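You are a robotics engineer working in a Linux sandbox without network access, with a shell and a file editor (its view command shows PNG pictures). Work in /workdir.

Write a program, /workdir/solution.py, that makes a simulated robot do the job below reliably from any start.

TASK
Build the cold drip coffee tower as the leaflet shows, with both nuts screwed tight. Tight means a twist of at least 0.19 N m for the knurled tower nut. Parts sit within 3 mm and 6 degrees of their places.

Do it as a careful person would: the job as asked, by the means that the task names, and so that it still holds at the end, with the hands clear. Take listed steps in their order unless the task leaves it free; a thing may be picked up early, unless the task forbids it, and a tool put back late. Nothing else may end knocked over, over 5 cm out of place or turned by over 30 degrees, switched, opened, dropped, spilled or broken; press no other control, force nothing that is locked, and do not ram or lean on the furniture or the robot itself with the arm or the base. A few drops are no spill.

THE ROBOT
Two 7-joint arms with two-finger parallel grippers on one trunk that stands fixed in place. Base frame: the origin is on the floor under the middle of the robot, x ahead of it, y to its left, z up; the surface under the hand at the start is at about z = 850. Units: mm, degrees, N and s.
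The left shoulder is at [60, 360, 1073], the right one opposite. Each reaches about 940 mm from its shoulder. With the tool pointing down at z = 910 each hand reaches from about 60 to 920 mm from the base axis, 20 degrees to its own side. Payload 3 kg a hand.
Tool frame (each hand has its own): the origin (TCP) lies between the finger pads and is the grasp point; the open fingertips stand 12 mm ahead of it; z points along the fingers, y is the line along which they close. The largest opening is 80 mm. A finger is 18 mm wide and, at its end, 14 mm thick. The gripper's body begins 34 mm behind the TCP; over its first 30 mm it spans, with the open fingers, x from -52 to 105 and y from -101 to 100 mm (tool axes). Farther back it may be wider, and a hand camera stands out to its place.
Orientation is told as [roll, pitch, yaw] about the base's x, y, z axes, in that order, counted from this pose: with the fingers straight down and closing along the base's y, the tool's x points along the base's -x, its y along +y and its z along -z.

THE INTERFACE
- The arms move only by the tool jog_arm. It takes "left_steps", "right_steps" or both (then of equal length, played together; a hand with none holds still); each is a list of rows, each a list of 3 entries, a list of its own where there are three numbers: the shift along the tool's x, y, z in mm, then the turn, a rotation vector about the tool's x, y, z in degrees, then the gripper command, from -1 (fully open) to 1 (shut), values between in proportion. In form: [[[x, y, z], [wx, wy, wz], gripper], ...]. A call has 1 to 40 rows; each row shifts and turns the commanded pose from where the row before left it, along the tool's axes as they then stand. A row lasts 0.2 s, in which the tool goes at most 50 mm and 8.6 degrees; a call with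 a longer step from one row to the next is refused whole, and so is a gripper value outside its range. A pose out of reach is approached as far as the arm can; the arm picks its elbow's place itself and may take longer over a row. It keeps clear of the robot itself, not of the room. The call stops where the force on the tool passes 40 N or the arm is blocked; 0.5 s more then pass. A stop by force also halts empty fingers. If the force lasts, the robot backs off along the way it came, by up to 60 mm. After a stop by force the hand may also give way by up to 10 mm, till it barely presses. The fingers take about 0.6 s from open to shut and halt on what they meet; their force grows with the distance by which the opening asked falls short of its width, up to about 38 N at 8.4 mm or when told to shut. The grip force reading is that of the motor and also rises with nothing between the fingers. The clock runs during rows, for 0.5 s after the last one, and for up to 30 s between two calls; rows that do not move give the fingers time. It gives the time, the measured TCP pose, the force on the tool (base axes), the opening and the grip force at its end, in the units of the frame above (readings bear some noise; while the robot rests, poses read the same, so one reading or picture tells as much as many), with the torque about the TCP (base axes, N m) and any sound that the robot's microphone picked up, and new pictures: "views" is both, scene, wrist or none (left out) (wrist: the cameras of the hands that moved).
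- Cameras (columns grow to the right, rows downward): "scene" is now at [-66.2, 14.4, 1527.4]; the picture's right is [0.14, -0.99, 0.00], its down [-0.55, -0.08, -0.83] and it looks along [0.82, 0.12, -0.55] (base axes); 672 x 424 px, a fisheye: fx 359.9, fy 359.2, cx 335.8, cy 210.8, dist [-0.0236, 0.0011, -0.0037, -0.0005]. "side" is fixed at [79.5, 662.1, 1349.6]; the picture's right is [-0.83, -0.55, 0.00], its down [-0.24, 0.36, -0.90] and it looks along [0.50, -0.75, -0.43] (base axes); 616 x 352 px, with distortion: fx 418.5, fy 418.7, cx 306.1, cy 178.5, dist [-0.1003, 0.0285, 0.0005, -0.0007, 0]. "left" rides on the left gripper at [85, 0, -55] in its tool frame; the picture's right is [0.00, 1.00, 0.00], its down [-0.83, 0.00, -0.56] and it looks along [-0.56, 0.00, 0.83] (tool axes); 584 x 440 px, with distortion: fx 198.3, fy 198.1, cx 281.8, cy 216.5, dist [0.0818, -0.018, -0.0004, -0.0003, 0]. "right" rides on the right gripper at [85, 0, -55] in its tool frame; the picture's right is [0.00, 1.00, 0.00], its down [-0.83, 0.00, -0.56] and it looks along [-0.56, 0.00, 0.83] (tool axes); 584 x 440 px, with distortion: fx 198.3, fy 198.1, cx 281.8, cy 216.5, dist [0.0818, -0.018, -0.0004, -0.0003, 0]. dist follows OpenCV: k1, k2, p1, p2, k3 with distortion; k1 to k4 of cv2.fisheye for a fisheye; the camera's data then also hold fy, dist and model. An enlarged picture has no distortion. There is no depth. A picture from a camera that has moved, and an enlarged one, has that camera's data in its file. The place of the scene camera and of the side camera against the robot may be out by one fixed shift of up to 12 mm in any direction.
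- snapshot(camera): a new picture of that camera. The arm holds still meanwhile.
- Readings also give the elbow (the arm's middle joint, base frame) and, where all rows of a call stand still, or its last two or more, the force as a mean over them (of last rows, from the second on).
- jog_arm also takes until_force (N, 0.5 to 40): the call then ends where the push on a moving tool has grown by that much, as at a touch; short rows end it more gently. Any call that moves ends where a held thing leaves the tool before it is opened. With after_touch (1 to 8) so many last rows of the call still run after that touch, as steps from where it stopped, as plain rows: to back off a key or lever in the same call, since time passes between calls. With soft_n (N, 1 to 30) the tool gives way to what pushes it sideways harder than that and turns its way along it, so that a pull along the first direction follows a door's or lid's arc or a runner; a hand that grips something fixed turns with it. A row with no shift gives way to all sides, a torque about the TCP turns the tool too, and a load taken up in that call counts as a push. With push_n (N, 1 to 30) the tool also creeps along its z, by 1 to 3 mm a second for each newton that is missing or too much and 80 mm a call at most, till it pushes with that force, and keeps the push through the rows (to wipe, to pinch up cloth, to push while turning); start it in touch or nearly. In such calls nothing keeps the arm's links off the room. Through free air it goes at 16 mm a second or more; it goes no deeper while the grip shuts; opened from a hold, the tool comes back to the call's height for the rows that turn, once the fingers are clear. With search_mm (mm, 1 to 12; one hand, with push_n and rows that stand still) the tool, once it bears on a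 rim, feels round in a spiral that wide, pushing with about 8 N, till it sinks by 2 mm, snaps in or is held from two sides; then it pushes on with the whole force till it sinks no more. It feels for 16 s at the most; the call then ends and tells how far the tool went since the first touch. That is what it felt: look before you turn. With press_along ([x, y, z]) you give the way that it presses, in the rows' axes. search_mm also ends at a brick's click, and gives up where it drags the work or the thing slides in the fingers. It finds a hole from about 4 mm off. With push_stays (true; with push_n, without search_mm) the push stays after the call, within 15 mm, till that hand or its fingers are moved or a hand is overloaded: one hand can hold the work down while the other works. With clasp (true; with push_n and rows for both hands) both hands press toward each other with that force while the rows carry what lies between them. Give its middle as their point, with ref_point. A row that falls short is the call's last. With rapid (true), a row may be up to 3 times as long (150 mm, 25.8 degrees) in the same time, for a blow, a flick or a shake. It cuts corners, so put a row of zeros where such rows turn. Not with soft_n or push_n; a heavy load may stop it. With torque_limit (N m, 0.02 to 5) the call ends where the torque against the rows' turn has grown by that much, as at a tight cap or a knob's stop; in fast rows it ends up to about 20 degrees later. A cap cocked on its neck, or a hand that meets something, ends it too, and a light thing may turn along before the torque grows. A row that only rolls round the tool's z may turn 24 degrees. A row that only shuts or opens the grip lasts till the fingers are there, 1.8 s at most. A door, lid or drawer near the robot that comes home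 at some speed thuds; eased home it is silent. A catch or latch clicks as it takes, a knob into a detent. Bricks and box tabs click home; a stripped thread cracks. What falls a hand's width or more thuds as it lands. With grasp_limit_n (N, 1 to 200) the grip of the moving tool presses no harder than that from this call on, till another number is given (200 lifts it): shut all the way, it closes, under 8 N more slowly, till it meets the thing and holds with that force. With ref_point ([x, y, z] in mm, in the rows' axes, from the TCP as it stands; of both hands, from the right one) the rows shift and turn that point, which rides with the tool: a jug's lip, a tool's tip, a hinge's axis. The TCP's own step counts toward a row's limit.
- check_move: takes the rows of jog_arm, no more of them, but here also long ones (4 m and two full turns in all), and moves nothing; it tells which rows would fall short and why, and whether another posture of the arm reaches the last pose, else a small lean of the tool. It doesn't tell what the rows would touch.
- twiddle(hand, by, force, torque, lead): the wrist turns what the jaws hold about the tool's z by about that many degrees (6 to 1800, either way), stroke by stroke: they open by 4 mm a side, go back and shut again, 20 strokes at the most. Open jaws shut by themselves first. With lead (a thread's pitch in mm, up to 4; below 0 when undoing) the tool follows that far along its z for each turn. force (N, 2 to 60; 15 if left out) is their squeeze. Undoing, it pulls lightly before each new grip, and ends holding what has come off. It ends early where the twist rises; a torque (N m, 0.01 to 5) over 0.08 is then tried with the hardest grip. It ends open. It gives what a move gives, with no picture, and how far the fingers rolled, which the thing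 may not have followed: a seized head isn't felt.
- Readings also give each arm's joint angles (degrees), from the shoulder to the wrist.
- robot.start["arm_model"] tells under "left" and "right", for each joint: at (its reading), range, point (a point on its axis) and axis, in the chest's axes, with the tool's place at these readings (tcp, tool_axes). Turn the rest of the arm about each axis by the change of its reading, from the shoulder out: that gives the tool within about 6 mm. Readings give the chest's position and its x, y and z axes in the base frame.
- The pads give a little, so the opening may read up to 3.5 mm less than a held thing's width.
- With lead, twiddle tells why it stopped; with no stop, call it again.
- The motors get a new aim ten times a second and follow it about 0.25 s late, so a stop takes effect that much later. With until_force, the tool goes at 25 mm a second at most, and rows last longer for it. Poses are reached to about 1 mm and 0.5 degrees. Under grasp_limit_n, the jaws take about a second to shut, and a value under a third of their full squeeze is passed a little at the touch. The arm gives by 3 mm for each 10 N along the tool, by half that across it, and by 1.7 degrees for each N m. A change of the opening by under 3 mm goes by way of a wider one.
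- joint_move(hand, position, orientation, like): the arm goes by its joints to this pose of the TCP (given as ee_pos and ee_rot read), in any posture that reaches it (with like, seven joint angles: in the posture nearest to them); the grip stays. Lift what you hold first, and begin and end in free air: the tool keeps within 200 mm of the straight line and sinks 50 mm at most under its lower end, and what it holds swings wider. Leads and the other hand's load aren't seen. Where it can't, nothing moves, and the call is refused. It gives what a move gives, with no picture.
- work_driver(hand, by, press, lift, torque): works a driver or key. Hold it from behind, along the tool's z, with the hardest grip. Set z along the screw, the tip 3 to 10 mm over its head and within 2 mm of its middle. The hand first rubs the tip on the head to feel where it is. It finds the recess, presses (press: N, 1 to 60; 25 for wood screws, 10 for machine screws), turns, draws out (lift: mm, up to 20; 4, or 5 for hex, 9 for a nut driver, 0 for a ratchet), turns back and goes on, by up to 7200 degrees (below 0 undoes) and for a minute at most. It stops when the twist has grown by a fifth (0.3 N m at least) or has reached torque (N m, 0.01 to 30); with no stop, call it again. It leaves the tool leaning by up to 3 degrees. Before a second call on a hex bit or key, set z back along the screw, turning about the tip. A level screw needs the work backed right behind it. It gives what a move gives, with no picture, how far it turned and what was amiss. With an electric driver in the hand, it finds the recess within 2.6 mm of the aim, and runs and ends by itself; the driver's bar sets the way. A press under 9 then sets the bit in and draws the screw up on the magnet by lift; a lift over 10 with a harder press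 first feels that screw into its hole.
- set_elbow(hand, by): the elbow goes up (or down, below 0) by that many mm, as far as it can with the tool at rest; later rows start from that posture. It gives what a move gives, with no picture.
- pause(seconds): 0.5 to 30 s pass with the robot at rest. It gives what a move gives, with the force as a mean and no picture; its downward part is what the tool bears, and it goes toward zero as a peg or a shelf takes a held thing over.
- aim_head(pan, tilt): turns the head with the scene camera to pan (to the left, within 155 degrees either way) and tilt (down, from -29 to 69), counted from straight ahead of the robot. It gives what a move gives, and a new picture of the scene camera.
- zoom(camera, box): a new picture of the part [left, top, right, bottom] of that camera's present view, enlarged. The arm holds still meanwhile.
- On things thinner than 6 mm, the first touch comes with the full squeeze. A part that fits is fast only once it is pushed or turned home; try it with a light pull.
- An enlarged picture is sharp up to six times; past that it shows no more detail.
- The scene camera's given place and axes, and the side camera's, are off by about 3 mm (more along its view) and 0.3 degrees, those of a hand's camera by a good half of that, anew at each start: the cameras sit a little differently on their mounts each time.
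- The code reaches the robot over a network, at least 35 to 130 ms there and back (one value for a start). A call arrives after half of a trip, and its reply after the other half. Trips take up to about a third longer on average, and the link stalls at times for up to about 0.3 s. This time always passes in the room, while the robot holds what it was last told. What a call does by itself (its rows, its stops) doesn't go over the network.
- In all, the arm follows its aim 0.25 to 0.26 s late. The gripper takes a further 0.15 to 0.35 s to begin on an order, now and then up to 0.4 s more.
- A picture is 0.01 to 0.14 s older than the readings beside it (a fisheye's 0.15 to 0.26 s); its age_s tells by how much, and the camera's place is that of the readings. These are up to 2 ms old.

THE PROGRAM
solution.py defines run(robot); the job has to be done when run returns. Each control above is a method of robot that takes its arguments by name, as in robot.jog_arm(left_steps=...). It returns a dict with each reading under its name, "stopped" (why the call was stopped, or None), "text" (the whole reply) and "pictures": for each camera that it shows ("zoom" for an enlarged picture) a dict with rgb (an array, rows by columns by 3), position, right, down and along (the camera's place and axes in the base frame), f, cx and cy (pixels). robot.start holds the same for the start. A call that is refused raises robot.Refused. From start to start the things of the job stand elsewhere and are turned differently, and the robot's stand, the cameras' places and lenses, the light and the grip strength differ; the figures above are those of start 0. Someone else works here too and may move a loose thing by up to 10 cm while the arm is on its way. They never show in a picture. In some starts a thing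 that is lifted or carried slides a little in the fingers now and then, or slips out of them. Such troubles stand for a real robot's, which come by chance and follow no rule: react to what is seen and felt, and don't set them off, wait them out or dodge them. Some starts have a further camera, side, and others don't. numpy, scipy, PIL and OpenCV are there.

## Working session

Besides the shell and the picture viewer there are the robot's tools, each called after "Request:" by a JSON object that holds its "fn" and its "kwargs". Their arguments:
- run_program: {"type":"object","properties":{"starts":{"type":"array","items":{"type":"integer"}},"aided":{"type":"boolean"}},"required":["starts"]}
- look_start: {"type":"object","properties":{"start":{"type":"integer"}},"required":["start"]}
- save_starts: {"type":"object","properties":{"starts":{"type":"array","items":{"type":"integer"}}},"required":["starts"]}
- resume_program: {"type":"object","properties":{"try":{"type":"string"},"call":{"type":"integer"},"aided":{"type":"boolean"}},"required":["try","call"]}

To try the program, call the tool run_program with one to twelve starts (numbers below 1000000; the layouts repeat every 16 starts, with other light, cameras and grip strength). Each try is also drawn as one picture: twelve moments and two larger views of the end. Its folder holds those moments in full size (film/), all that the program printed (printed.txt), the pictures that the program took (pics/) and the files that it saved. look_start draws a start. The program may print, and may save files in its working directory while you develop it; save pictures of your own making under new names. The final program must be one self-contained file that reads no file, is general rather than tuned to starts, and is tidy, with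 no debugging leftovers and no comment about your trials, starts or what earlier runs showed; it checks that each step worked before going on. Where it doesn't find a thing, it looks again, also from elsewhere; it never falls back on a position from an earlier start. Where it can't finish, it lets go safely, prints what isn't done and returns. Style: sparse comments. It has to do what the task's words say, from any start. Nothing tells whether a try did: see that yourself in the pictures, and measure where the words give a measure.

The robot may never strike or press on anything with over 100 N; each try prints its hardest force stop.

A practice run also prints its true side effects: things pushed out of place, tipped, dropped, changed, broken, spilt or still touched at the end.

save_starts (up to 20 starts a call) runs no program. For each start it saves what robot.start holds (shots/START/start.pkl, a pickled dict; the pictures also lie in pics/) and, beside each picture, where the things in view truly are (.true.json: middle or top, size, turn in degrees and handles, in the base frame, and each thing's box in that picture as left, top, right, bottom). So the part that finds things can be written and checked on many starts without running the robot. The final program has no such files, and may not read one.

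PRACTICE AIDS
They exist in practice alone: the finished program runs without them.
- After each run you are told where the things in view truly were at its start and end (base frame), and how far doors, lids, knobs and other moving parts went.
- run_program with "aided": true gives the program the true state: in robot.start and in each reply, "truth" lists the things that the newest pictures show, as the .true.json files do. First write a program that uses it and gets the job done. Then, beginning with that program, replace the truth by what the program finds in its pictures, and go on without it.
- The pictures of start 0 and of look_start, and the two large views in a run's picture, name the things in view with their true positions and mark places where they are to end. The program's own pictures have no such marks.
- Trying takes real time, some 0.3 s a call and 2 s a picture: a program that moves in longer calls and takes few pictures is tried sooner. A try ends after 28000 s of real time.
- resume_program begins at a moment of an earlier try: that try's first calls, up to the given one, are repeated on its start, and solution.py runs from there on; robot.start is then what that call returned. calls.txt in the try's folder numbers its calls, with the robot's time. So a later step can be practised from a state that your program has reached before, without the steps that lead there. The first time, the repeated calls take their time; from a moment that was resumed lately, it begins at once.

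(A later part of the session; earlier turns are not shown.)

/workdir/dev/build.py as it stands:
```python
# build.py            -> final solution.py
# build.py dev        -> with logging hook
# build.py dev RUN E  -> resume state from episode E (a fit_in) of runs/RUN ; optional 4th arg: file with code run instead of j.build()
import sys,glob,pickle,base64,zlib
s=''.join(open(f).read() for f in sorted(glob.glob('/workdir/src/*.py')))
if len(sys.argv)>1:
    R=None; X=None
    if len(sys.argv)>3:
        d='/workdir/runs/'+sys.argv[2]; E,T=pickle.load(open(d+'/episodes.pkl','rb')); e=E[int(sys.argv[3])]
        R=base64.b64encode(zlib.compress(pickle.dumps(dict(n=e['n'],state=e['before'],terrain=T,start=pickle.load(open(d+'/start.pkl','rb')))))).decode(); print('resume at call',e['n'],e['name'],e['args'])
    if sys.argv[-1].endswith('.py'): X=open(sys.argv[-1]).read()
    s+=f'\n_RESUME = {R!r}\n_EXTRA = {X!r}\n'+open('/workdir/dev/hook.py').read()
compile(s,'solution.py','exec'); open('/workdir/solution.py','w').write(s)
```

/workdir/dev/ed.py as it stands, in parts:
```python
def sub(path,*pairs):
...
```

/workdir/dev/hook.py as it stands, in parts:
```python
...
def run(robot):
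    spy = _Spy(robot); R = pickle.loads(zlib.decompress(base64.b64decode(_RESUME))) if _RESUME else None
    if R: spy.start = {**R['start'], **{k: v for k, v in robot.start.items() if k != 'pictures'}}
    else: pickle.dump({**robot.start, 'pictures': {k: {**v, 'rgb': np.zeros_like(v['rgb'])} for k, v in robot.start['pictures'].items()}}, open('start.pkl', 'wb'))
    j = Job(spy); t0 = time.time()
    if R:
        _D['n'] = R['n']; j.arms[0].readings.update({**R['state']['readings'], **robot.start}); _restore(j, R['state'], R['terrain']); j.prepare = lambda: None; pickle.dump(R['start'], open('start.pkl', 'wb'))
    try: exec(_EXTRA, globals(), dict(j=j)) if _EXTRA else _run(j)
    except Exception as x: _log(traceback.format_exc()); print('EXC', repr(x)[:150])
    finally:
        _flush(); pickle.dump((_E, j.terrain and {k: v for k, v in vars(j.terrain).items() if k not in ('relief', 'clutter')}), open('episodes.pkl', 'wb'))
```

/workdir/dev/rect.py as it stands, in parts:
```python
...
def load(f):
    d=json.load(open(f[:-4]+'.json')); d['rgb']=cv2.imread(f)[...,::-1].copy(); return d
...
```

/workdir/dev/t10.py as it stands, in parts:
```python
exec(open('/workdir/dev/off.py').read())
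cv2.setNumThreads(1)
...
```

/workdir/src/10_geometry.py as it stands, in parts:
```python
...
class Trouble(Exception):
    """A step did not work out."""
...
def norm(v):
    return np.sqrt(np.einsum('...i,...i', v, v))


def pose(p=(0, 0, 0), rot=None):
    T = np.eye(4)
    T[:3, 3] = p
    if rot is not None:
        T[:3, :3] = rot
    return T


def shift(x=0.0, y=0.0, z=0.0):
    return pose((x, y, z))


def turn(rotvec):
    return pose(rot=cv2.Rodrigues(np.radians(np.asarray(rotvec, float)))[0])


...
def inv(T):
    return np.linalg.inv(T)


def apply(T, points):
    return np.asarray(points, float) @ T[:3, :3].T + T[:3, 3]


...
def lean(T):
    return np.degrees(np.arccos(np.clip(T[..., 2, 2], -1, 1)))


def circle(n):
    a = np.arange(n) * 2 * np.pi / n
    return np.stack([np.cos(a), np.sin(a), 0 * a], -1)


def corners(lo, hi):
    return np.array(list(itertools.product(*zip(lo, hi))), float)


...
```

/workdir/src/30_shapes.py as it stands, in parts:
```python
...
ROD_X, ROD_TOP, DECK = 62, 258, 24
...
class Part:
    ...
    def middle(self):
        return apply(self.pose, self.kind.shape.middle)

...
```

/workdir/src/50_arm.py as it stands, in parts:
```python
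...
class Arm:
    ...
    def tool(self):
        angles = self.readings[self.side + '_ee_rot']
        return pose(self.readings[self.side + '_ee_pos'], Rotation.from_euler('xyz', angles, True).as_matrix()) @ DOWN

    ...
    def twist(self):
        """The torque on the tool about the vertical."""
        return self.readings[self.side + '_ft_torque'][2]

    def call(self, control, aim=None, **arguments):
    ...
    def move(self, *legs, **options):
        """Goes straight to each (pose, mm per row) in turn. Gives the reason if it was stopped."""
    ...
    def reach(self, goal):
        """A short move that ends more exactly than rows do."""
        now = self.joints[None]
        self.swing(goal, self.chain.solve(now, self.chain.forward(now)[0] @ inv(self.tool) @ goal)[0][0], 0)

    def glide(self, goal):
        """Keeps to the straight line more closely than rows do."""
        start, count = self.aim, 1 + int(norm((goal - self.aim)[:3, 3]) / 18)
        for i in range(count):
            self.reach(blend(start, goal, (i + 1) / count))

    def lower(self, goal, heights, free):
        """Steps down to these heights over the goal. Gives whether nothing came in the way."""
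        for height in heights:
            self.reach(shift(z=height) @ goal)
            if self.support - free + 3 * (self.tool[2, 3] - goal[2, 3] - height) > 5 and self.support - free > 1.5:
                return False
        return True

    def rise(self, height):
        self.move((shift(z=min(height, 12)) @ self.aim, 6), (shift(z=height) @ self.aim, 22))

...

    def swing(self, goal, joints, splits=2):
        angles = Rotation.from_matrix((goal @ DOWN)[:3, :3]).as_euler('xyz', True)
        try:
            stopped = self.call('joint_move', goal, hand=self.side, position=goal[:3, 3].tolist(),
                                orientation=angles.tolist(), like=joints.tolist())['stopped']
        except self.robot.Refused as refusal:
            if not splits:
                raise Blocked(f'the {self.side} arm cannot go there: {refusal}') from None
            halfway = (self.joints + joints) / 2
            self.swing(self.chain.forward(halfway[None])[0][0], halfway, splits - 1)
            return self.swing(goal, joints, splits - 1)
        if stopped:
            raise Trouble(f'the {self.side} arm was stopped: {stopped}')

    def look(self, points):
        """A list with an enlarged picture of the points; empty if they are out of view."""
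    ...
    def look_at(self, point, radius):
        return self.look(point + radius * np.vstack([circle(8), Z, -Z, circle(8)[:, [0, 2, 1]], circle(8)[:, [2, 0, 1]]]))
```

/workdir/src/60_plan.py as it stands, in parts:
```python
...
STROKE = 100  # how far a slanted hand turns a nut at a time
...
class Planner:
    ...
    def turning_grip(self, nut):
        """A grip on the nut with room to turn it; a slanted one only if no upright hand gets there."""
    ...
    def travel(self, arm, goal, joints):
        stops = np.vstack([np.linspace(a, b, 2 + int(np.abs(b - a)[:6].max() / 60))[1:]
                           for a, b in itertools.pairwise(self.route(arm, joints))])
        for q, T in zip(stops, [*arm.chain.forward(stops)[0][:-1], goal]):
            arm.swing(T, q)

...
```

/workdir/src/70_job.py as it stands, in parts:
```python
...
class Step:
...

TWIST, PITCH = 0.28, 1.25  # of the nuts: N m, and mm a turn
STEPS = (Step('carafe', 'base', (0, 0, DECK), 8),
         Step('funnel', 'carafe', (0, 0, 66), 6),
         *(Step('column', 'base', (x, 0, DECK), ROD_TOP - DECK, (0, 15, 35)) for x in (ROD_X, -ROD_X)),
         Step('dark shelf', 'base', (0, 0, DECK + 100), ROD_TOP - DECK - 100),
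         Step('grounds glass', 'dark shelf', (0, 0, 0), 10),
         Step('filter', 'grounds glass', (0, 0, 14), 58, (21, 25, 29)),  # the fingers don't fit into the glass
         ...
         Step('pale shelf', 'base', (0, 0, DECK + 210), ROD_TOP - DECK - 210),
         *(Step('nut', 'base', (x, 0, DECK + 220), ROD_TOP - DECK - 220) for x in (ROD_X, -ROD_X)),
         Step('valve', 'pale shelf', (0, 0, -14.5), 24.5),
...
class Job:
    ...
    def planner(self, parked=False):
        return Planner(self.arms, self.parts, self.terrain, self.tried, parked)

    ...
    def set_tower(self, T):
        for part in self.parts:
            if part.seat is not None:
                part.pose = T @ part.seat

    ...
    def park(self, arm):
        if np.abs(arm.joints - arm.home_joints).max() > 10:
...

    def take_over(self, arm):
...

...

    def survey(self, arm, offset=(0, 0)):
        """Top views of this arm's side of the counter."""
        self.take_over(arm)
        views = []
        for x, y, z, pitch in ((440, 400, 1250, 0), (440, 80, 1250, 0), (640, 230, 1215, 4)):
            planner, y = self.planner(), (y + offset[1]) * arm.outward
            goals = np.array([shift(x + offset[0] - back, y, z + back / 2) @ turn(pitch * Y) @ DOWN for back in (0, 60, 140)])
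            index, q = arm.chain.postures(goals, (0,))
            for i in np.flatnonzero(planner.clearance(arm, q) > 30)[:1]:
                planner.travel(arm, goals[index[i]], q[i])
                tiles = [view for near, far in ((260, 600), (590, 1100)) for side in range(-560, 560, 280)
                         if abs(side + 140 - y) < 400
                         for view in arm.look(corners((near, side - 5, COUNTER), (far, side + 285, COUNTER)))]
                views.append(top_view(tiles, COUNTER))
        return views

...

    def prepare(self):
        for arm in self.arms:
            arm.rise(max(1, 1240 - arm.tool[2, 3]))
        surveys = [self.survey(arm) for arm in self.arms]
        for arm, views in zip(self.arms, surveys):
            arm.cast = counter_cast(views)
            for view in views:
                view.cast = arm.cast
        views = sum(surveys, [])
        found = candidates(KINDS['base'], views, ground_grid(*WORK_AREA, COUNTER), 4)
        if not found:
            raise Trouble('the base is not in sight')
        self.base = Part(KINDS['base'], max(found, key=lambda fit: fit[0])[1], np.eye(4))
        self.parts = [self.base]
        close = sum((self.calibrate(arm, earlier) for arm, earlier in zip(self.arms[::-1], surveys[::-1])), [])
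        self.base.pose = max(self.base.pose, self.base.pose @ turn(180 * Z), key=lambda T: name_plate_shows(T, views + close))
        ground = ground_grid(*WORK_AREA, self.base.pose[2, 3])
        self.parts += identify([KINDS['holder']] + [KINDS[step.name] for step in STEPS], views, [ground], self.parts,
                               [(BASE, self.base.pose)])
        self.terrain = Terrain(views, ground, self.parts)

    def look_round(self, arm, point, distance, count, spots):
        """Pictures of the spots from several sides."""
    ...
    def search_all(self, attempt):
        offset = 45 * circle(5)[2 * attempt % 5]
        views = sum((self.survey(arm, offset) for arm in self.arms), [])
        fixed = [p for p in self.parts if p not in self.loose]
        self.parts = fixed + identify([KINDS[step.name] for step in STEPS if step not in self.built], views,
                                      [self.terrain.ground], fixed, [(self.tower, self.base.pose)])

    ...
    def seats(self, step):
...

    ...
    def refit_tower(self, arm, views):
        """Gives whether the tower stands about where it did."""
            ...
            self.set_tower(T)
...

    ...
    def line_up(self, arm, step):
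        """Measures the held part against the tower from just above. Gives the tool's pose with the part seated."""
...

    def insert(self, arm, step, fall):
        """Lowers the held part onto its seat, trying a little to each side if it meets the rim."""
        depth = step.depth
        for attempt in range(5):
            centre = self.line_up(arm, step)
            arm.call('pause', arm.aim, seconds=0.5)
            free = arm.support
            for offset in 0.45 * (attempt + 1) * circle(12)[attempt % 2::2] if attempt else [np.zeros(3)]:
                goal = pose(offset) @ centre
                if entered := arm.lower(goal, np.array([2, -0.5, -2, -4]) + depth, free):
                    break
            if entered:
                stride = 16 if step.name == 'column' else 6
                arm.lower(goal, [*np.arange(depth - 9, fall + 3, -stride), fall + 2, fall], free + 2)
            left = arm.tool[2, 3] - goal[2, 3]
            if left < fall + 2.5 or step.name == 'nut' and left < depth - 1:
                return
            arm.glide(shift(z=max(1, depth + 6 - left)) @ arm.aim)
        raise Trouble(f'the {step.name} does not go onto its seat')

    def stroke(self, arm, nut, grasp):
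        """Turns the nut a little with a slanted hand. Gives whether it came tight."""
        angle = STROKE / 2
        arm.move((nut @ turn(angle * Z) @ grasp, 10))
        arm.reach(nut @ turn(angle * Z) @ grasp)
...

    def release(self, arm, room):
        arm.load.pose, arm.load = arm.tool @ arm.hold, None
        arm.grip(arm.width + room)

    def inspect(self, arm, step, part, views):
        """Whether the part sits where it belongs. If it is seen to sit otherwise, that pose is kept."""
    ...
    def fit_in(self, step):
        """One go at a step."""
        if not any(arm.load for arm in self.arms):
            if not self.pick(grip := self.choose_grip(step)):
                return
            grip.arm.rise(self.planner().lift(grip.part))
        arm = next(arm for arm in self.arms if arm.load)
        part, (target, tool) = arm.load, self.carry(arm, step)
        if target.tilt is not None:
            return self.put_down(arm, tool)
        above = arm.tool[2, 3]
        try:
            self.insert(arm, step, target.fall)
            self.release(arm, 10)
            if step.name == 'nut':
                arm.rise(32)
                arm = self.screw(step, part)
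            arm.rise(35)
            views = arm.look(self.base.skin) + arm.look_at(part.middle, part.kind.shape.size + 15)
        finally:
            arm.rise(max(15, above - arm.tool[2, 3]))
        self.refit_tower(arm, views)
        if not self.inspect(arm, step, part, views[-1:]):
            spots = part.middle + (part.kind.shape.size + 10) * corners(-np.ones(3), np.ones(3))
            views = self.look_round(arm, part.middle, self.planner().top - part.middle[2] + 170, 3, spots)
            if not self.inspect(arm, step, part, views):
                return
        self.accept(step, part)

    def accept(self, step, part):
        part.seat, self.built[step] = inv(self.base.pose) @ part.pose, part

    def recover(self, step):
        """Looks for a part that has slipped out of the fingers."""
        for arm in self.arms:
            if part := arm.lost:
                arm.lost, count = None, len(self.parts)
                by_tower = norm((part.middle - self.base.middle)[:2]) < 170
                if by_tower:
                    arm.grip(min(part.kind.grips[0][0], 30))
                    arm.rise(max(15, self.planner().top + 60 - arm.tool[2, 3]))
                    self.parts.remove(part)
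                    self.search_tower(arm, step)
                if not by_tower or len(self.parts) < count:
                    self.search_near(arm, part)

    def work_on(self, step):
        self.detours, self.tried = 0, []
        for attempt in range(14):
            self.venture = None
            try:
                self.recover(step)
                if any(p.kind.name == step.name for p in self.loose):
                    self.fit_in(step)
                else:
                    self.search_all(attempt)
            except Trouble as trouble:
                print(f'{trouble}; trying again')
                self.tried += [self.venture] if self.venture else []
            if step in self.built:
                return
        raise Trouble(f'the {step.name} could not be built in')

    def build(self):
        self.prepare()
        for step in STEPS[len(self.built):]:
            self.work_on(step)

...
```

```bash
cd /workdir; grep -E "> fit_in|!" runs/020_start11/log.txt | sed -E 's/ +/ /g' | tail -8; n=$(grep -m1 "> fit_in.*bung" runs/020_start11/log.txt | awk '{print $1}');  dev/mv 020_start11 $n $((n+140)) | grep -v "refit_tower\|pause" | cut -c1-125 | awk 'NR<52 || NR>95'
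```

```text
 507 768.7 > fit_in E180 ('step', 12, 'nut')
 547 997.3 > fit_in E198 ('step', 13, 'valve')
 579 1029.8 > fit_in E212 ('step', 14, 'bung')
 698 1133.3 ! insert Trouble('the bung does not go onto its seat')
 699 1134.7 ! fit_in Trouble('the bung does not go onto its seat')
 699 1134.7 > fit_in E232 ('step', 14, 'bung')
 728 1159.6 > fit_in E244 ('step', 15, 'tank')
 760 1198.4 > fit_in E258 ('step', 16, 'lid')
579 jog_a l 5 [651.4 27.7 1188.2] [-0.9 0.6 -49.7] F [0.8 -0.2 -0.3] w 25.1 
579 > inspect E210 left ('step' 13 'valve') ('part' 1 'valve') [175]
579 < inspect True [0.1 -0.1 219.7] lean 0.0 yaw -0.1 TE [-0.7 -7.2 0.8] tilt 0 yaw -5.0
579 < choose_grip left part [444.1 300.3 858.1] lean 0.0 yaw 0.0 grasp [0. 0. 16.5] lean 180.0 yaw 180.0 tool [444.1 300.3 87
580 joint l 0 [534.9 242.4 1176.6] [-0.2 0.2 -12.2] F [-0.1 -0.1 0.4] w 25.1 
581 joint l 0 [443.8 300.4 954.8] [0.0 0.0 0.1] F [0.2 0.1 0.2] w 25.1 
582 < observe True d[1.07 0.53 0.06] r[-0.02 -0.04 -0.] [445.2 300.8 858.1] lean 0.0 yaw 0.0 TE [-0.2 0.2 -0.1] tilt 0 yaw -1
583 jog_a l 12 uf4 [445.0 300.9 910.6] [0.0 0.1 0.1] F [0.3 -0.4 -0.3] w 42.0 
584 < observe True d[-0.12 -0.11 0.16] r[0. -0.02 0.] [445. 300.7 858.3] lean 0.1 yaw 0.0 TE [-0. 0.3 -0.3] tilt 0 yaw -178.0
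585 jog_a l 10 uf4 [444.9 300.4 874.5] [0.0 0.1 0.1] F [0.1 -0.9 -0.9] w 42.0 
586 jog_a l 1 [444.8 300.4 874.7] [0.0 0.1 0.1] F [-0.5 -0.4 -0.1] w 26.3 
587 jog_a l 8 [444.4 300.5 991.1] [0.0 0.2 0.1] F [0.4 0.4 -0.8] w 26.3 
588 joint l 0 [564.4 210.8 1093.6] [0.3 0.3 -6.8] F [1.0 0.0 -0.8] w 26.3 
589 joint l 0 [632.0 102.5 1177.4] [0.1 0.3 -14.7] F [0.0 -1.2 0.6] w 26.3 
590 joint l 0 [652.4 27.3 1161.9] [0.0 0.3 -19.2] F [0.6 -1.2 -1.0] w 26.3 
591 < refit_hold d[0.25 -0.19 0.05] r[-0.11 0.07 0.] TE [-0.3 -0.1 -0.4] tilt 0 yaw 163.0
593 joint l 0 [653.3 27.6 1161.5] [-0.1 0.3 -19.2] F [-0.9 0.1 -0.9] w 26.3 
594 jog_a l 1 uf5 [653.2 27.6 1143.0] [-0.1 0.2 -19.2] F [-0.3 -0.3 -0.7] w 26.3 
596 < refit_hold d[-0.05 -0.01 0.01] r[-0.1 -0.07 -0.] TE [-0.1 0.6 -0.5] tilt 0 yaw 163.0
598 joint l 0 [652.9 27.6 1136.0] [-0.6 0.1 -19.2] F [-0.3 0.1 0.3] w 26.3 
599 joint l 0 [653.1 27.4 1133.4] [-0.5 0.1 -19.2] F [0.1 -0.6 0.3] w 26.3 
600 joint l 0 [653.1 27.4 1132.5] [-0.5 0.1 -19.2] F [0.3 0.4 0.9] w 26.3 
601 joint l 0 [653.0 27.5 1132.4] [-0.5 0.1 -19.2] F [-0.8 0.6 5.2] w 26.3 
602 joint l 0 [653.0 27.7 1136.2] [-0.5 0.2 -19.2] F [0.0 0.6 0.3] w 26.3 
603 joint l 0 [652.9 27.8 1143.1] [-0.5 0.1 -19.2] F [0.5 -0.1 -0.3] w 26.3 
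605 < refit_hold d[-0.01 0. -0.01] r[-0.07 -0.05 -0.] TE [0.2 0.5 -0.6] tilt 0 yaw 163.0
607 joint l 0 [654.5 28.5 1135.6] [-0.6 0.1 -19.2] F [0.7 -0.2 -0.7] w 26.3 
608 joint l 0 [654.3 28.6 1133.6] [-0.5 0.1 -19.2] F [0.1 0.6 0.7] w 26.3 
609 joint l 0 [654.2 28.6 1133.3] [-0.6 0.1 -19.2] F [-1.5 -0.3 3.3] w 26.3 
610 joint l 0 [653.3 28.5 1135.3] [-0.5 0.2 -19.2] F [-1.1 0.0 -0.1] w 26.3 
611 joint l 0 [653.0 28.6 1133.5] [-0.5 0.1 -19.2] F [-0.6 1.2 0.6] w 26.2 
612 joint l 0 [653.0 28.7 1132.4] [-0.6 0.1 -19.2] F [0.2 -0.7 0.7] w 26.2 
613 joint l 0 [653.0 28.6 1132.3] [-0.6 0.1 -19.2] F [-0.2 0.6 4.0] w 26.2 
614 joint l 0 [652.4 28.8 1135.1] [-0.5 0.2 -19.2] F [0.0 0.0 -0.2] w 26.2 
615 joint l 0 [652.0 28.5 1132.9] [-0.5 0.2 -19.2] F [-0.3 0.3 -0.1] w 26.2 
616 joint l 0 [652.0 28.5 1132.6] [-0.6 0.1 -19.2] F [0.2 0.4 0.9] w 26.2 
617 joint l 0 [652.1 28.3 1132.3] [-0.6 -0.1 -19.2] F [0.1 -0.4 4.6] w 26.2 
618 joint l 0 [652.3 27.0 1135.5] [-0.5 0.2 -19.2] F [-0.4 -0.2 -0.4] w 26.2 
619 joint l 0 [652.4 27.0 1133.4] [-0.5 0.1 -19.2] F [-0.8 0.2 -0.3] w 26.2 
620 joint l 0 [652.5 27.2 1132.8] [-0.5 0.1 -19.2] F [1.1 0.5 2.2] w 26.2 
621 joint l 0 [653.4 27.2 1135.4] [-0.5 0.2 -19.2] F [0.2 0.0 0.7] w 26.2 
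622 joint l 0 [653.4 27.2 1133.2] [-0.5 0.1 -19.2] F [1.1 0.0 0.7] w 26.2 
623 joint l 0 [653.3 27.2 1133.0] [-0.5 0.1 -19.2] F [-0.6 0.0 1.7] w 26.2 
624 joint l 0 [653.2 27.3 1132.9] [-0.5 0.1 -19.2] F [-0.1 0.8 5.1] w 26.2 
625 joint l 0 [654.3 27.4 1135.2] [-0.5 0.2 -19.2] F [1.1 0.2 0.2] w 26.2 
626 joint l 0 [654.5 27.4 1133.5] [-0.5 0.1 -19.2] F [0.4 0.7 0.5] w 26.2 
627 joint l 0 [654.4 27.5 1133.3] [-0.5 0.1 -19.2] F [-1.2 0.4 3.5] w 26.2 
628 joint l 0 [653.9 27.8 1138.0] [-0.5 0.2 -19.2] F [-0.6 0.1 1.0] w 26.2 
629 joint l 0 [653.5 27.6 1142.5] [-0.5 0.1 -19.2] F [-0.2 0.3 0.2] w 26.2 
631 < refit_hold d[0.01 0.02 0.01] r[-0.02 0.06 -0.] TE [-0.4 0.7 -0.] tilt 0 yaw 163.0
633 joint l 0 [654.3 27.8 1134.7] [-0.5 0.2 -19.2] F [0.4 0.4 0.0] w 26.2 
682 joint l 0 [655.2 27.7 1133.9] [-0.6 0.1 -19.2] F [-0.7 0.8 1.2] w 26.2 
683 joint l 0 [655.0 27.7 1133.6] [-0.6 0.2 -19.2] F [-0.8 0.6 3.7] w 26.2 
684 joint l 0 [654.0 29.9 1135.7] [-0.5 0.1 -19.2] F [0.4 -0.9 0.5] w 26.2 
685 joint l 0 [653.7 29.9 1133.9] [-0.6 0.1 -19.2] F [0.4 -0.7 1.0] w 26.2 
686 joint l 0 [653.6 29.8 1133.7] [-0.6 0.1 -19.2] F [-0.4 -0.3 3.7] w 26.2 
687 joint l 0 [651.6 30.0 1135.4] [-0.5 0.1 -19.2] F [-0.3 -0.3 0.5] w 26.2 
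688 joint l 0 [651.7 29.7 1133.7] [-0.6 0.1 -19.2] F [0.9 -1.1 0.7] w 26.2 
689 joint l 0 [651.8 29.6 1133.4] [-0.6 0.0 -19.2] F [0.1 -0.3 2.5] w 26.2 
690 joint l 0 [650.7 27.6 1135.4] [-0.5 0.1 -19.2] F [-0.3 0.6 -0.7] w 26.2 
691 joint l 0 [650.8 27.8 1133.5] [-0.5 0.1 -19.2] F [0.0 -0.2 1.1] w 26.2 
692 joint l 0 [650.9 27.8 1133.4] [-0.5 0.0 -19.2] F [0.4 -0.3 2.3] w 26.2 
693 joint l 0 [651.8 25.4 1134.9] [-0.5 0.2 -19.2] F [0.0 0.1 -1.1] w 26.2 
694 joint l 0 [652.0 25.7 1134.1] [-0.5 0.1 -19.2] F [0.1 -0.1 2.2] w 26.2 
695 joint l 0 [653.9 25.7 1135.6] [-0.5 0.2 -19.2] F [-0.1 0.0 0.0] w 26.2 
696 joint l 0 [654.4 25.8 1134.2] [-0.5 0.1 -19.2] F [-0.6 -0.7 1.1] w 26.2 
697 joint l 0 [654.3 25.9 1134.0] [-0.5 0.1 -19.2] F [0.3 0.6 2.7] w 26.2 
698 joint l 0 [654.3 25.9 1136.7] [-0.5 0.2 -19.2] F [0.2 0.2 -0.2] w 26.2 
698 ! insert Trouble('the bung does not go onto its seat')
699 jog_a l 4 [654.4 26.0 1162.7] [-0.5 0.2 -19.2] F [0.3 0.0 0.2] w 26.2 
699 ! fit_in Trouble('the bung does not go onto its seat')
700 joint l 0 [652.8 26.9 1161.6] [-0.3 0.0 -154.2] F [0.1 -0.6 0.0] w 26.2 
701 < refit_hold d[0.07 0.01 -0.05] r[0.05 0.04 0.] TE [0.3 -0.2 -0.2] tilt 0 yaw 27.0
703 joint l 0 [651.8 27.2 1161.7] [-0.3 0.0 -154.2] F [1.0 0.8 -0.2] w 26.2 
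704 jog_a l 1 uf5 [652.2 27.0 1143.3] [-0.3 0.0 -154.2] F [-0.2 -0.7 0.1] w 26.2 
706 < refit_hold d[-0.04 -0.01 -0.] r[-0. -0.08 0.] TE [-0.1 -0.2 -0.9] tilt 0 yaw 27.0
708 joint l 0 [652.7 27.2 1135.8] [-0.3 0.0 -154.2] F [0.2 0.8 0.2] w 26.2 
709 joint l 0 [652.8 27.1 1133.5] [-0.3 0.0 -154.2] F [-0.6 -0.4 0.1] w 26.2 
710 joint l 0 [652.7 27.0 1132.6] [-0.3 0.0 -154.2] F [0.0 0.2 1.2] w 26.2 
711 joint l 0 [652.6 27.1 1132.5] [-0.3 0.1 -154.2] F [0.2 0.1 3.6] w 26.2 
712 joint l 0 [652.6 27.2 1136.5] [-0.3 0.0 -154.2] F [-0.3 0.9 0.1] w 26.2 
713 joint l 0 [652.7 27.1 1143.1] [-0.3 0.0 -154.2] F [0.0 -0.3 0.6] w 26.2 
715 < refit_hold d[-0. 0. 0.01] r[-0. 0.01 -0.] TE [0.4 -0.3 -0.6] tilt 0 yaw 27.0
717 joint l 0 [652.9 27.9 1135.4] [-0.3 0.0 -154.2] F [0.3 -1.1 0.0] w 26.2 
718 joint l 0 [652.7 27.6 1133.7] [-0.3 0.0 -154.2] F [-0.5 -0.6 0.1] w 26.2 
719 joint l 0 [652.9 27.7 1132.1] [-0.3 0.0 -154.2] F [0.0 0.4 -0.4] w 26.2 
```

```bash
cd /workdir; cat > dev/ins.py <<'EOF'
import re,sys,glob,collections
R=collections.defaultdict(list)
for d in sorted(sum((glob.glob(f'/workdir/runs/{a}_start*') for a in sys.argv[1:]),[])):
    cur=None
    for l in open(d+'/log.txt'):
        if '> insert' in l: cur=re.search(r"'step', (\d+), '([^']*)'",l).groups(); n=0; fz=0; fl=0
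        elif cur and ' . pause' in l: n+=1
        elif cur and ' . joint' in l:
            f=eval(re.search(r'F (\[[^]]*\])',l)[1]); fz=max(fz,f[2]); fl=max(fl,abs(f[0]),abs(f[1]))
        elif cur and ('< insert' in l or '! insert' in l): R[int(cur[0]),cur[1]].append((f'*{n}*' if n>1 else '')+f'{fz:.0f}/{fl:.0f}'); cur=None
for k in sorted(R): print(k,*R[k])
EOF
python3 dev/ins.py 019 020; dev/mv 020_start11 719 728 | cut -c1-120; dev/mv 020_start7 534 601 | cut -c1-130 | head -42
```

```text
(0, 'carafe') 1/1 0/1 2/1 1/1 0/1 2/1 0/1 2/1 1/1 1/1 1/1
(1, 'funnel') 1/1 0/1 0/1 1/2 1/1 3/1 0/2 3/1 1/1 0/1 0/1
(2, 'column') 0/1 0/1 0/2 0/1 0/1 3/1 1/3 2/1 2/1 *2*3/2 1/3
(3, 'column') 1/1 0/1 *3*0/1 0/1 0/1 1/1 2/2 3/2 3/1 *5*7/6 *2*5/5 0/1
(4, 'dark shelf') 1/2 0/1 1/2 3/2 1/3 1/1 2/2 1/1 1/2 1/1 0/1
(5, 'grounds glass') 0/1 0/1 2/1 0/1 0/1 0/1 1/1 2/1 2/1 2/1 3/1
(6, 'filter') 0/2 0/1 0/1 2/1 0/1 1/1 0/1 1/2 0/2 0/1 1/1
(7, 'spreader') 0/1 0/1 0/1 0/1 0/1 1/1 0/1 1/1 0/1 1/1
(8, 'column') 0/1 *3*1/1 0/1 0/1 0/1 1/1 1/1 1/1 0/2 0/1
(9, 'column') 0/1 0/1 0/1 *5*0/2 0/0 0/2 2/1 1/1 0/1 2/1 0/1
(10, 'pale shelf') 1/1 1/1 2/1 1/1 1/1 2/1 0/1 1/1 0/1 2/3
(11, 'nut') 3/1 3/1 3/1 9/1 7/2 3/1 5/1 4/1 *5*7/3 8/1 3/2
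(12, 'nut') 9/3 4/2 4/1 4/1 2/1 4/1 6/2 *2*6/2 10/1 5/1
(13, 'valve') 0/1 0/1 2/2 0/1 2/1 0/1 0/1 2/1 2/1 1/1 0/4 0/1
(14, 'bung') 2/1 2/1 *2*3/1 1/1 *2*4/1 *5*6/2 *2*4/1 1/1 1/1 1/1 3/1
(15, 'tank') 0/1 0/1 0/1 0/1 1/1 0/2 0/1 1/1 0/1 0/1
(16, 'lid') 0/1 0/1 0/1 1/1 0/1 0/1 1/1 2/1 0/1 0/1
719 joint l 0 [652.9 27.7 1132.1] [-0.3 0.0 -154.2] F [0.0 0.4 -0.4] w 26.2 
720 joint l 0 [652.7 27.9 1130.0] [-0.3 0.0 -154.2] F [-0.2 0.0 0.0] w 26.2 
721 joint l 0 [652.7 27.7 1125.1] [-0.3 0.0 -154.2] F [0.1 -0.7 0.0] w 26.2 
722 joint l 0 [652.6 27.8 1122.6] [-0.3 0.0 -154.2] F [0.2 -0.1 0.0] w 26.2 
723 joint l 0 [652.9 27.7 1120.7] [-0.3 0.0 -154.2] F [0.4 -0.2 1.3] w 26.2 
724 jog_a l 1 [652.9 27.7 1120.6] [-0.3 0.0 -154.2] F [-0.2 0.3 1.2] w 36.1 
725 jog_a l 5 [652.8 27.8 1155.1] [-0.2 0.0 -154.2] F [0.4 0.4 0.8] w 36.1 
728 jog_a l 4 [653.1 28.0 1170.1] [-0.3 0.0 -154.2] F [-0.1 -0.4 0.3] w 36.1 
728 < refit_tower True d[0.03 -0.21 -0.12] r[-0.02 -0.02 -0.14] [652.5 27.3 849.5] lean 0.1 yaw -4.6
728 > inspect E242 left ('step' 14 'bung') ('part' 4 'bung') [197]
728 < inspect True [0.5 -0. 254.5] lean 0.0 yaw 0.0 TE [0.2 0.3 -0.] tilt 0 yaw 27.0
728 < choose_grip right part [833.4 -204.8 849.7] lean 0.1 yaw 0.0 grasp [-0.8 -0.2 83.9] lean 165.0 yaw -165.0 tool [83
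534 < refit_tower True d[-1.24 -1.61 -0.06] r[-0. 0.1 -2.27] [608.6 20.4 849.1] lean 0.1 yaw -95.4
534 > inspect E189 right ('step' 11 'nut') ('part' 18 'nut') [159 160 161 162]
534 < inspect True [62.5 -0.2 243.9] lean 0.0 yaw -0.0 
534 < search_tower 
534 < choose_grip left part [588.1 152.6 856.1] lean 28.7 yaw -1.2 grasp [-0.4 2.1 21.1] lean 135.0 yaw 101.2 tool [586.9 144.3 87
535 joint r 0 [359.8 -480.1 1290.5] [0.3 0.1 -0.2] F [0.7 0.4 -0.9] w 25.0 
536 joint l 0 [545.1 337.0 1137.4] [-1.7 -11.5 -46.3] F [-0.5 -0.4 0.6] w 39.4 
537 joint l 0 [573.6 166.6 951.5] [7.6 -16.9 -83.6] F [0.4 0.8 0.9] w 39.4 
538 < observe True d[0.31 0.07 0.21] r[2.64 1.67 1.02] [588.4 152.7 856.3] lean 31.2 yaw -0.2 
539 jog_a l 12 uf4 [582.7 152.1 910.6] [5.9 -14.2 -82.0] F [-0.3 -0.6 1.0] w 40.5 
540 < observe True d[0.16 -0.67 -0.57] r[0.14 0.11 0.07] [588.6 152. 855.8] lean 31.4 yaw -0.1 
541 jog_a l 10 uf4 [588.4 142.2 874.9] [6.0 -14.2 -82.0] F [-0.5 0.3 0.0] w 40.5 
542 jog_a l 1 [588.4 142.2 874.7] [5.9 -14.2 -82.0] F [-1.2 0.2 -0.1] w 25.4 
543 jog_a l 9 [586.5 143.4 1000.5] [5.9 -14.2 -82.0] F [0.3 0.4 -0.3] w 25.4 
544 joint l 0 [540.9 343.3 1162.8] [-0.4 -8.2 -43.8] F [0.6 0.0 -0.9] w 25.4 
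545 joint l 0 [360.0 479.3 1289.9] [0.2 0.0 -0.1] F [-0.1 0.5 0.1] w 25.4 
546 joint l 0 [575.1 343.6 1248.0] [16.3 -19.2 9.2] F [-0.5 0.0 -1.3] w 25.4 
547 joint l 0 [601.3 -41.3 1161.0] [0.0 -44.9 5.8] F [-0.2 -0.3 -1.9] w 25.4 
548 < refit_hold d[-1.33 -0.18 0.07] r[-0.02 -0.75 0.01] 
549 < refit_tower True d[-0.5 0.19 0.5] r[0.04 0.02 -0.06] [608.1 20.6 849.6] lean 0.1 yaw -95.5
550 joint l 0 [600.1 -40.9 1160.9] [-0.3 -44.3 6.1] F [0.6 -0.5 -0.7] w 25.4 
551 jog_a l 1 uf5 [600.4 -41.0 1136.7] [-0.3 -44.3 6.1] F [0.8 -0.1 -1.3] w 25.4 
553 < refit_hold d[-0.01 -0. 0.09] r[-0.24 0.08 0.06] 
553 < refit_tower True d[0.44 0.89 0.17] r[0.07 0.01 0.08] [608.5 21.5 849.8] lean 0.1 yaw -95.4
554 pause r 0 [360.0 -480.1 1290.2] [0.2 0.1 -0.1] F [0.1 -0.2 -0.1] w 25.0 
555 joint l 0 [600.8 -40.2 1132.4] [-0.4 -44.4 6.1] F [0.1 -0.6 3.8] w 25.4 
556 joint l 0 [600.8 -40.3 1132.5] [-0.3 -44.3 6.1] F [0.4 0.0 1.1] w 25.4 
557 joint l 0 [601.1 -40.4 1136.8] [-0.3 -44.2 6.1] F [-0.3 0.4 -1.4] w 25.4 
559 < refit_hold d[-0.06 0.07 0.04] r[-0.27 -0. 0.07] 
559 < refit_tower True d[-0.23 -0.24 0.02] r[0.04 0.02 -0.04] [608.3 21.3 849.8] lean 0.1 yaw -95.4
560 pause r 0 [360.0 -480.1 1290.2] [0.2 0.1 -0.1] F [-0.3 -0.1 -0.7] w 25.0 
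561 joint l 0 [600.8 -40.3 1132.2] [-0.3 -44.3 6.1] F [0.8 -0.1 3.3] w 25.4 
562 joint l 0 [600.4 -40.1 1132.2] [-0.4 -44.4 6.1] F [1.5 -0.9 3.4] w 25.4 
563 joint l 0 [600.3 -40.1 1132.2] [-0.4 -44.4 6.1] F [1.4 -0.9 4.6] w 25.4 
564 joint l 0 [600.0 -40.3 1132.4] [-0.2 -44.3 6.1] F [0.9 2.1 4.2] w 25.4 
565 joint l 0 [600.6 -40.9 1132.2] [-0.2 -44.3 6.1] F [-2.0 1.3 4.2] w 25.4 
566 joint l 0 [600.6 -40.9 1132.2] [-0.3 -44.3 6.1] F [-0.5 1.3 4.3] w 25.4 
567 joint l 0 [600.9 -41.1 1132.2] [-0.3 -44.3 6.1] F [0.4 -1.2 0.8] w 25.4 
568 joint l 0 [600.9 -40.8 1137.2] [-0.3 -44.2 6.1] F [0.2 0.5 -0.9] w 25.4 
570 < refit_hold d[-0.54 0.02 0.04] r[-0.01 -0.27 0.] 
570 < refit_tower True d[-0.15 0.49 0.13] r[0.03 0.02 -0.01] [608.1 21.8 850.] lean 0.1 yaw -95.4
571 pause r 0 [360.0 -480.1 1290.2] [0.2 0.1 -0.1] F [0.4 -0.4 0.5] w 25.0 
```

```bash
cd /workdir; cat dev/ed.py; cp -r src keep/src_020; cat src/10_geometry.py | sed -n 1,112p
```

```text
def sub(path,*pairs):
    import glob
    p=glob.glob('/workdir/src/'+path+'*')[0] if path[0].isdigit() else '/workdir/'+path; s=open(p).read()
    for a,b in zip(pairs[::2],pairs[1::2]):
        if isinstance(a,tuple):
            assert s.count(a[0])==1,(s.count(a[0]),a[0]); i=s.index(a[0]); k=s.index(a[1],i+1) if a[1] else len(s); s=s[:i]+b+s[k:]
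        else:
            assert s.count(a)==1,(s.count(a),a); s=s.replace(a,b)
    open(p,'w').write(s)
"""Builds the cold drip coffee tower. Units: mm, degrees, N. Poses are 4x4 matrices in the base frame."""
import itertools
from contextlib import suppress
from dataclasses import dataclass
from functools import cache, cached_property

import cv2
import numpy as np
from scipy.sparse.csgraph import dijkstra
from scipy.spatial import cKDTree
from scipy.spatial.transform import Rotation

X, Y, Z = np.eye(3)
COUNTER = 850
WORK_AREA = (270, -620), (1020, 620)


class Trouble(Exception):
    """A step did not work out."""


class Blocked(Trouble):
    """An arm cannot go where it should."""


# ---------------------------------------------------------------- geometry

def unit(v):
    v = np.asarray(v, float)
    return v / np.maximum(np.linalg.norm(v, axis=-1, keepdims=True), 1e-12)


def norm(v):
    return np.sqrt(np.einsum('...i,...i', v, v))


def pose(p=(0, 0, 0), rot=None):
    T = np.eye(4)
    T[:3, 3] = p
    if rot is not None:
        T[:3, :3] = rot
    return T


def shift(x=0.0, y=0.0, z=0.0):
    return pose((x, y, z))


def turn(rotvec):
    return pose(rot=cv2.Rodrigues(np.radians(np.asarray(rotvec, float)))[0])


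def rotvec(T):
    return Rotation.from_matrix(T[..., :3, :3]).as_rotvec(degrees=True)


def inv(T):
    return np.linalg.inv(T)


def apply(T, points):
    return np.asarray(points, float) @ T[:3, :3].T + T[:3, 3]


def blend(A, B, s):
    T = turn(s * rotvec(B @ inv(A))) @ A
    T[:3, 3] = (1 - s) * A[:3, 3] + s * B[:3, 3]
    return T


def wrap(angle, period=360):
    return (angle + period / 2) % period - period / 2


def heading(v):
    return np.degrees(np.arctan2(v[..., 1], v[..., 0]))


def lean(T):
    return np.degrees(np.arccos(np.clip(T[..., 2, 2], -1, 1)))


def circle(n):
    a = np.arange(n) * 2 * np.pi / n
    return np.stack([np.cos(a), np.sin(a), 0 * a], -1)


def corners(lo, hi):
    return np.array(list(itertools.product(*zip(lo, hi))), float)


def align(a, b):
    """The least turn that takes direction a to b."""
    axis = np.cross(a, b)
    return turn(unit(axis) * np.degrees(np.arctan2(norm(axis), np.dot(a, b))))


def about(point, T):
    return pose(point) @ T @ pose(-np.asarray(point))


def thinned(points, grain):
    return points[np.unique(np.floor(points[:, :3] / grain) @ (1, 1e3, 1e6), return_index=True)[1]]


def as_balls(points, radius=0):
    return np.column_stack([points, np.full(len(points), float(radius))])


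DOWN = pose(rot=np.diag([-1.0, 1.0, -1.0]))
```

```bash
cd /workdir; cat > /tmp/g.py <<'EOF'
import pickle,glob,numpy as np
for d in sorted(glob.glob('/workdir/runs/0[12][09]_start*')):
    try: E,_=pickle.load(open(d+'/episodes.pkl','rb'))
    except Exception as e: continue
    print(d[-11:],[(np.linalg.inv(e['before']['parts'][0][1]['pose'])@e['before']['parts'][e['args'][1][1]][1]['pose'])[:3,3].round(1).tolist() for e in E if e['name']=='screw' and len(e['args'])==2],
      [(np.linalg.inv(e['before']['parts'][0][1]['pose'])@e['before']['parts'][e['args'][2][1]][1]['pose'])[:3,3].round(1).tolist() for e in E if e['name']=='screw' and len(e['args'])==3])
EOF
python3 /tmp/g.py
```

```text
/010_start0 [] []
/019_start1 [[-0.2, -0.1, 234.1], [-61.8, 0.3, 24.1]] []
/019_start2 [] []
/019_start3 [[14.5, -369.8, 0.6], [-62.0, -0.5, 134.2]] []
/019_start4 [[-61.6, -0.3, 24.2], [0.1, -0.4, 124.5]] []
/019_start5 [] []
/019_start6 [[157.7, -56.0, 0.8], [0.9, 1.0, 190.2]] []
020_start10 [[62.2, 0.6, 250.9], [-61.5, -0.0, 255.3]] []
020_start11 [[62.1, 0.3, 251.5], [-62.5, -0.4, 251.8]] []
/020_start5 [[61.9, 0.1, 251.7], [-62.9, -0.2, 252.2]] []
/020_start7 [[62.7, -0.2, 251.5], [-60.6, -0.8, 252.0]] []
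/020_start8 [[62.5, -0.3, 251.2], [-62.1, 0.4, 252.3]] []
/020_start9 [[62.6, -0.6, 251.2], [-62.3, 0.0, 252.3]] []
```

```bash
cd /workdir; cat > /tmp/e.py <<'EOF'
import sys; sys.path.insert(0,'/workdir/dev')
from ed import sub
sub('70',
"TWIST, PITCH = 0.28, 1.25  # of the nuts: N m, and mm a turn\n",
"""THREAD, PITCH = 7.5, 1.25  # how far a nut runs down its rod, in all and in one turn
TWISTS = (0.28, 0.28, 0.28, 0.28, 0.25, 0.25, 0.22, 0.22)  # N m asked of a seated nut; a weak grip slips at the first ones
SPIRAL = np.sqrt(np.arange(1, 13))[:, None] * circle(21)[np.arange(12) * 8 % 21]
""",
"Step('nut', 'base', (x, 0, DECK + 220), ROD_TOP - DECK - 220)", "Step('nut', 'base', (x, 0, DECK + 220 + THREAD), 6.5)",
("    def insert(self", "    def release(self"),
'''    def insert(self, arm, step, fall):
        """Lowers the held part onto its seat. If it meets the rim it is rubbed round on it, or else dabbed."""
        depth, bottom = step.depth, fall - 1.5 * (step.name == 'nut')
        for attempt in range(4):
            goal = centre = self.line_up(arm, step)
            arm.call('pause', arm.aim, seconds=0.5)
            free = arm.support
            entered = arm.lower(goal, depth + np.array([2, -0.5, -2, -4]), free)
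            heights = arm.tool[2, 3] - goal[2, 3] + np.array([2.5] * (attempt % 2) + [-1.1, -2.5])
            for offset in (0.45 + 0.2 * (attempt // 2)) * SPIRAL:
                if entered:
                    break
                goal = pose(offset) @ centre
                entered = arm.lower(goal, heights, free)
            if entered:
                stride = 16 if step.name == 'column' else 6
                arm.lower(goal, [*np.arange(depth - 9, bottom + 3, -stride), bottom + 2, bottom], free + 2)
            left = arm.tool[2, 3] - goal[2, 3]
            if left < fall + np.clip(depth / 18 + attempt, 2.5, depth - 2.5):
                return
            arm.glide(shift(z=max(1, depth + 6 - left)) @ arm.aim)
        raise Trouble(f'the {step.name} does not go onto its seat')

''',
("        try:\n            self.insert(", "    def accept("),
'''        try:
            self.insert(arm, step, target.fall)
            self.release(arm, 10)
            arm.rise(35)
            if step.name == 'nut':  # it is checked by feel as it is screwed down
                return self.accept(step, part)
            views = arm.look(self.base.skin) + arm.look_at(part.middle, part.kind.shape.size + 15)
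        finally:
            arm.rise(max(15, above - arm.tool[2, 3]))
        self.refit_tower(arm, views)
        if not self.inspect(arm, step, part, views[-1:]):
            spots = part.middle + (part.kind.shape.size + 10) * corners(-np.ones(3), np.ones(3))
            views = self.look_round(arm, part.middle, self.planner().top - part.middle[2] + 170, 3, spots)
            if not self.inspect(arm, step, part, views):
                return
        self.accept(step, part)

''',
"    def recover(self, step):",
'''    # ------------------------------------------------------------ screwing a nut down

    def stroke(self, grip, twist):
        """Turns the nut a little with the hardest grip. Gives whether it stood that twist."""
        first, last = (grip.part.pose @ turn(side * STROKE / 2 * Z) @ grip.grasp for side in (1, -1))
        grip.arm.move((first, 10))
        grip.arm.reach(first)
        grip.arm.grip(0)
        stopped = grip.arm.move((last, 10), torque_limit=twist)
        grip.arm.grip(40)
        return 'torque' in str(stopped)

    def run_down(self, grip):
        """Turns the nut on. Gives by how many turns, and the reason if it was stopped."""
        arm = grip.arm
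        if lean(grip.grasp) < 179:
            return STROKE / 360, self.stroke(grip, TWISTS[-1])
        reply = arm.call('twiddle', hand=arm.side, by=1800, force=15, torque=TWISTS[0], lead=PITCH)
        arm.swing(pose(arm.tool[:3, 3], (grip.part.pose @ grip.grasp)[:3, :3]), grip.joints)
        return max(abs(reply['fingers rolled']) / 360, 2), reply['stopped']

    def screw(self, step):
        """Runs the nut down its rod until the twist says that it is tight."""
        nut = self.built[step]
        self.park(max(self.arms, key=lambda arm: norm(arm.tool[:3, 3] - nut.middle)))
        grip = self.planner(parked=True).turning_grip(nut)
        arm, twists, seated = grip.arm, list(TWISTS), False
        self.take_over(arm)
        self.venture = arm, nut.pose @ grip.grasp
        self.planner().travel(arm, shift(z=32) @ nut.pose @ grip.grasp, grip.joints)
        arm.grip(40)
        turns = first = max(0, step.place[2] - nut.seat[2, 3]) / PITCH
        try:
            while twists:
                nut.seat = shift(z=-min(THREAD, PITCH * turns)) @ pose(step.place)
                self.set_tower(self.base.pose)
                self.refit_tower(arm, arm.look(self.base.skin))
                arm.glide(pose(apply(nut.pose, grip.grasp[:3, 3]), arm.aim[:3, :3]))
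                if turns == first and not arm.feels(grip.width):
                    arm.lost, nut.seat = self.built.pop(step), None
                    raise Trouble('the nut is not on its rod')
                if seated or turns > 2 * THREAD / PITCH:
                    if self.stroke(grip, twists.pop(0)):
                        return
                    continue
                more, seated = self.run_down(grip)
                turns += more
                if 'rose to the torque' in str(seated):
                    return
            raise Trouble('the nut does not come tight')
        finally:
            arm.grip(40)
            arm.rise(45)

    # ------------------------------------------------------------ the whole

    def recover(self, step):''',
("                self.recover(step)\n", "        raise Trouble(f'the {step.name} could not"),
'''                self.recover(step)
                if step not in self.built and not any(p.kind.name == step.name for p in self.loose):
                    self.search_all(attempt)
                elif step not in self.built:
                    self.fit_in(step)
                if step in self.built:
                    return self.screw(step) if step.name == 'nut' else None
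            except Trouble as trouble:
                print(f'{trouble}; trying again')
                self.tried += [self.venture] if self.venture else []
''',
"        self.park(max(self.arms, key=lambda arm: norm(arm.tool[:3, 3] - nut.middle)))\n", "",
"    def prepare(self):", "    def prepare(self, attempt):",
"surveys = [self.survey(arm) for arm in self.arms]", "surveys = [self.survey(arm, attempt) for arm in self.arms]",
"    def survey(self, arm, offset=(0, 0)):\n        \"\"\"Top views of this arm's side of the counter.\"\"\"\n        self.take_over(arm)\n        views = []\n",
"    def survey(self, arm, attempt):\n        \"\"\"Top views of this arm's side of the counter, from other places at each attempt.\"\"\"\n        self.take_over(arm)\n        views, offset = [], 45 * circle(5)[2 * attempt % 5] * (attempt > 0)\n",
"        offset = 45 * circle(5)[2 * attempt % 5]\n        views = sum((self.survey(arm, offset) for arm in self.arms), [])", "        views = sum((self.survey(arm, attempt + 1) for arm in self.arms), [])",
"        self.prepare()\n        for step in STEPS[len(self.built):]:", """        for attempt in range(4):
            try:
                self.prepare(attempt)
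                break
            except Trouble as trouble:
                print(f'{trouble}; looking again')
        else:
            raise Trouble('the base could not be found')
        for step in STEPS[len(self.built):]:""",
)
sub('50', "    def swing(self", '''    def feels(self, width):
        """Whether something of that width is between the fingers."""
        opening = self.opening
        self.grip(0)
        found = abs(self.width - width) < 3
        self.grip(opening)
        return found

    def swing(self''')
sub('dev/hook.py', "j.prepare = lambda: None", "j.prepare = lambda a: None")
EOF
python3 /tmp/e.py; python3 dev/build.py dev; cat dev/t10.py
```

```text
exec(open('/workdir/dev/off.py').read())
cv2.setNumThreads(1)
class Fake:
    class Refused(Exception): pass
def setq(arm,q):
    T=arm.chain.forward(q[None])[0][0]; arm.readings.update({arm.side+'_joint angles':q,arm.side+'_ee_pos':T[:3,3],arm.side+'_ee_rot':Rotation.from_matrix((T@DOWN)[:3,:3]).as_euler('xyz',True)})
N=[0]
def swing(a,T,q): setq(a,q); N[0]+=1
Arm.swing=swing
def jog(a,T): setq(a,a.chain.solve(a.joints[None],T[None],30)[0][0])
for s in map(int,sys.argv[1].split(',')):
    r=Fake(); r.start=pickle.load(open(f'shots/{s}/start.pkl','rb')); J=Job(r); t0=time.time()
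    P,B,G=pickle.load(open(f'/tmp/w{s}.pkl','rb')); J.terrain=Terrain.__new__(Terrain); vars(J.terrain).update(G)
    B=shift(z=-1)@B; J.base=Part(KINDS['base'],B,np.eye(4)); J.parts=[J.base]+[Part(KINDS[n],T) for n,T in P]
    for a in J.arms: setq(a,a.home_joints)
    o=[]
    for st in STEPS:
      for k in range(3):
        J.detours=k
        try:
            if not any(p.kind.name==st.name for p in J.loose): J.parts.append(Part(KINDS[st.name],shift(600,400,850)))
            g=J.choose_grip(st); a=g.arm; p=g.part; J.take_over(a); pl=J.planner(); N[0]=0
            T=p.pose@g.grasp; pl.travel(a,T@shift(z=-80),g.joints); jog(a,T); jog(a,shift(z=pl.lift(p))@T)
            a.load,a.hold=p,inv(g.grasp); a.readings[a.side+'_width']=g.width; pl=J.planner()
            tg,tool,q=pl.best_release(a,g.width,J.seats(st)+J.rests(p))
            pl.travel(a,shift(z=pl.entry(tg))@tool,q); p.pose=tool@a.hold; a.load=None
            o.append(f"{st.name[:3]}:{a.side[0]}{180-lean(T):.0f}/{180-lean(tool):.0f}"+(f'f{tg.fall}' if tg.fall else '')+(f'REST{tg.tilt}' if tg.tilt is not None else '')+(f'#{N[0]}' if N[0]>5 else ''))
            if tg.tilt is None and st.name=='nut': p.pose=shift(z=6)@tg.pose; g=J.planner(True).turning_grip(p); o.append(f'({g.arm.side[0]}{180-lean(g.grasp):.0f})')
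            if tg.tilt is not None and len(sys.argv)>2: print(p.pose[:3,3],heading(p.pose[:3,0]))
            if tg.tilt is None: p.seat=inv(B)@p.pose; break
        except Trouble as e:
            o.append(f'{st.name[:3]}:FAIL({str(e)[-18:]})'); p=next(p for p in J.loose if p.kind.name==st.name); p.pose=J.seats(st)[0].pose; p.seat=inv(B)@p.pose
            for a in J.arms: a.load=None; setq(a,a.home_joints)
            break
      else: p.pose=J.seats(st)[0].pose; p.seat=inv(B)@p.pose
    print(s,f'{time.time()-t0:.0f}s',*o,flush=True)
```

```bash
cd /workdir; cat > /tmp/e.py <<'EOF'
import sys; sys.path.insert(0,'/workdir/dev')
from ed import sub
sub('70',
"        nut = self.built[step]\n", "        nut = self.built[step]\n        turns = first = max(0, step.place[2] - nut.seat[2, 3]) / PITCH\n        nut.pose = shift(z=-PITCH * turns) @ self.seats(step)[0].pose\n",
"        arm.grip(40)\n        turns = first = max(0, step.place[2] - nut.seat[2, 3]) / PITCH\n", "        arm.grip(40)\n")
EOF
python3 /tmp/e.py; python3 dev/build.py dev; ls shots/ shots/2 shots/2/pics
```

```text
shots/:
0
1
10
11
12
13
14
15
18
2
21
22
24
3
34
4
40
5
50
6
7
8
9

shots/2:
pics
start.pkl

shots/2/pics:
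000_left.json
000_left.png
000_left.true.json
000_right.json
000_right.png
000_right.true.json
000_scene.json
000_scene.png
000_scene.true.json
000_side.json
000_side.png
000_side.true.json
```

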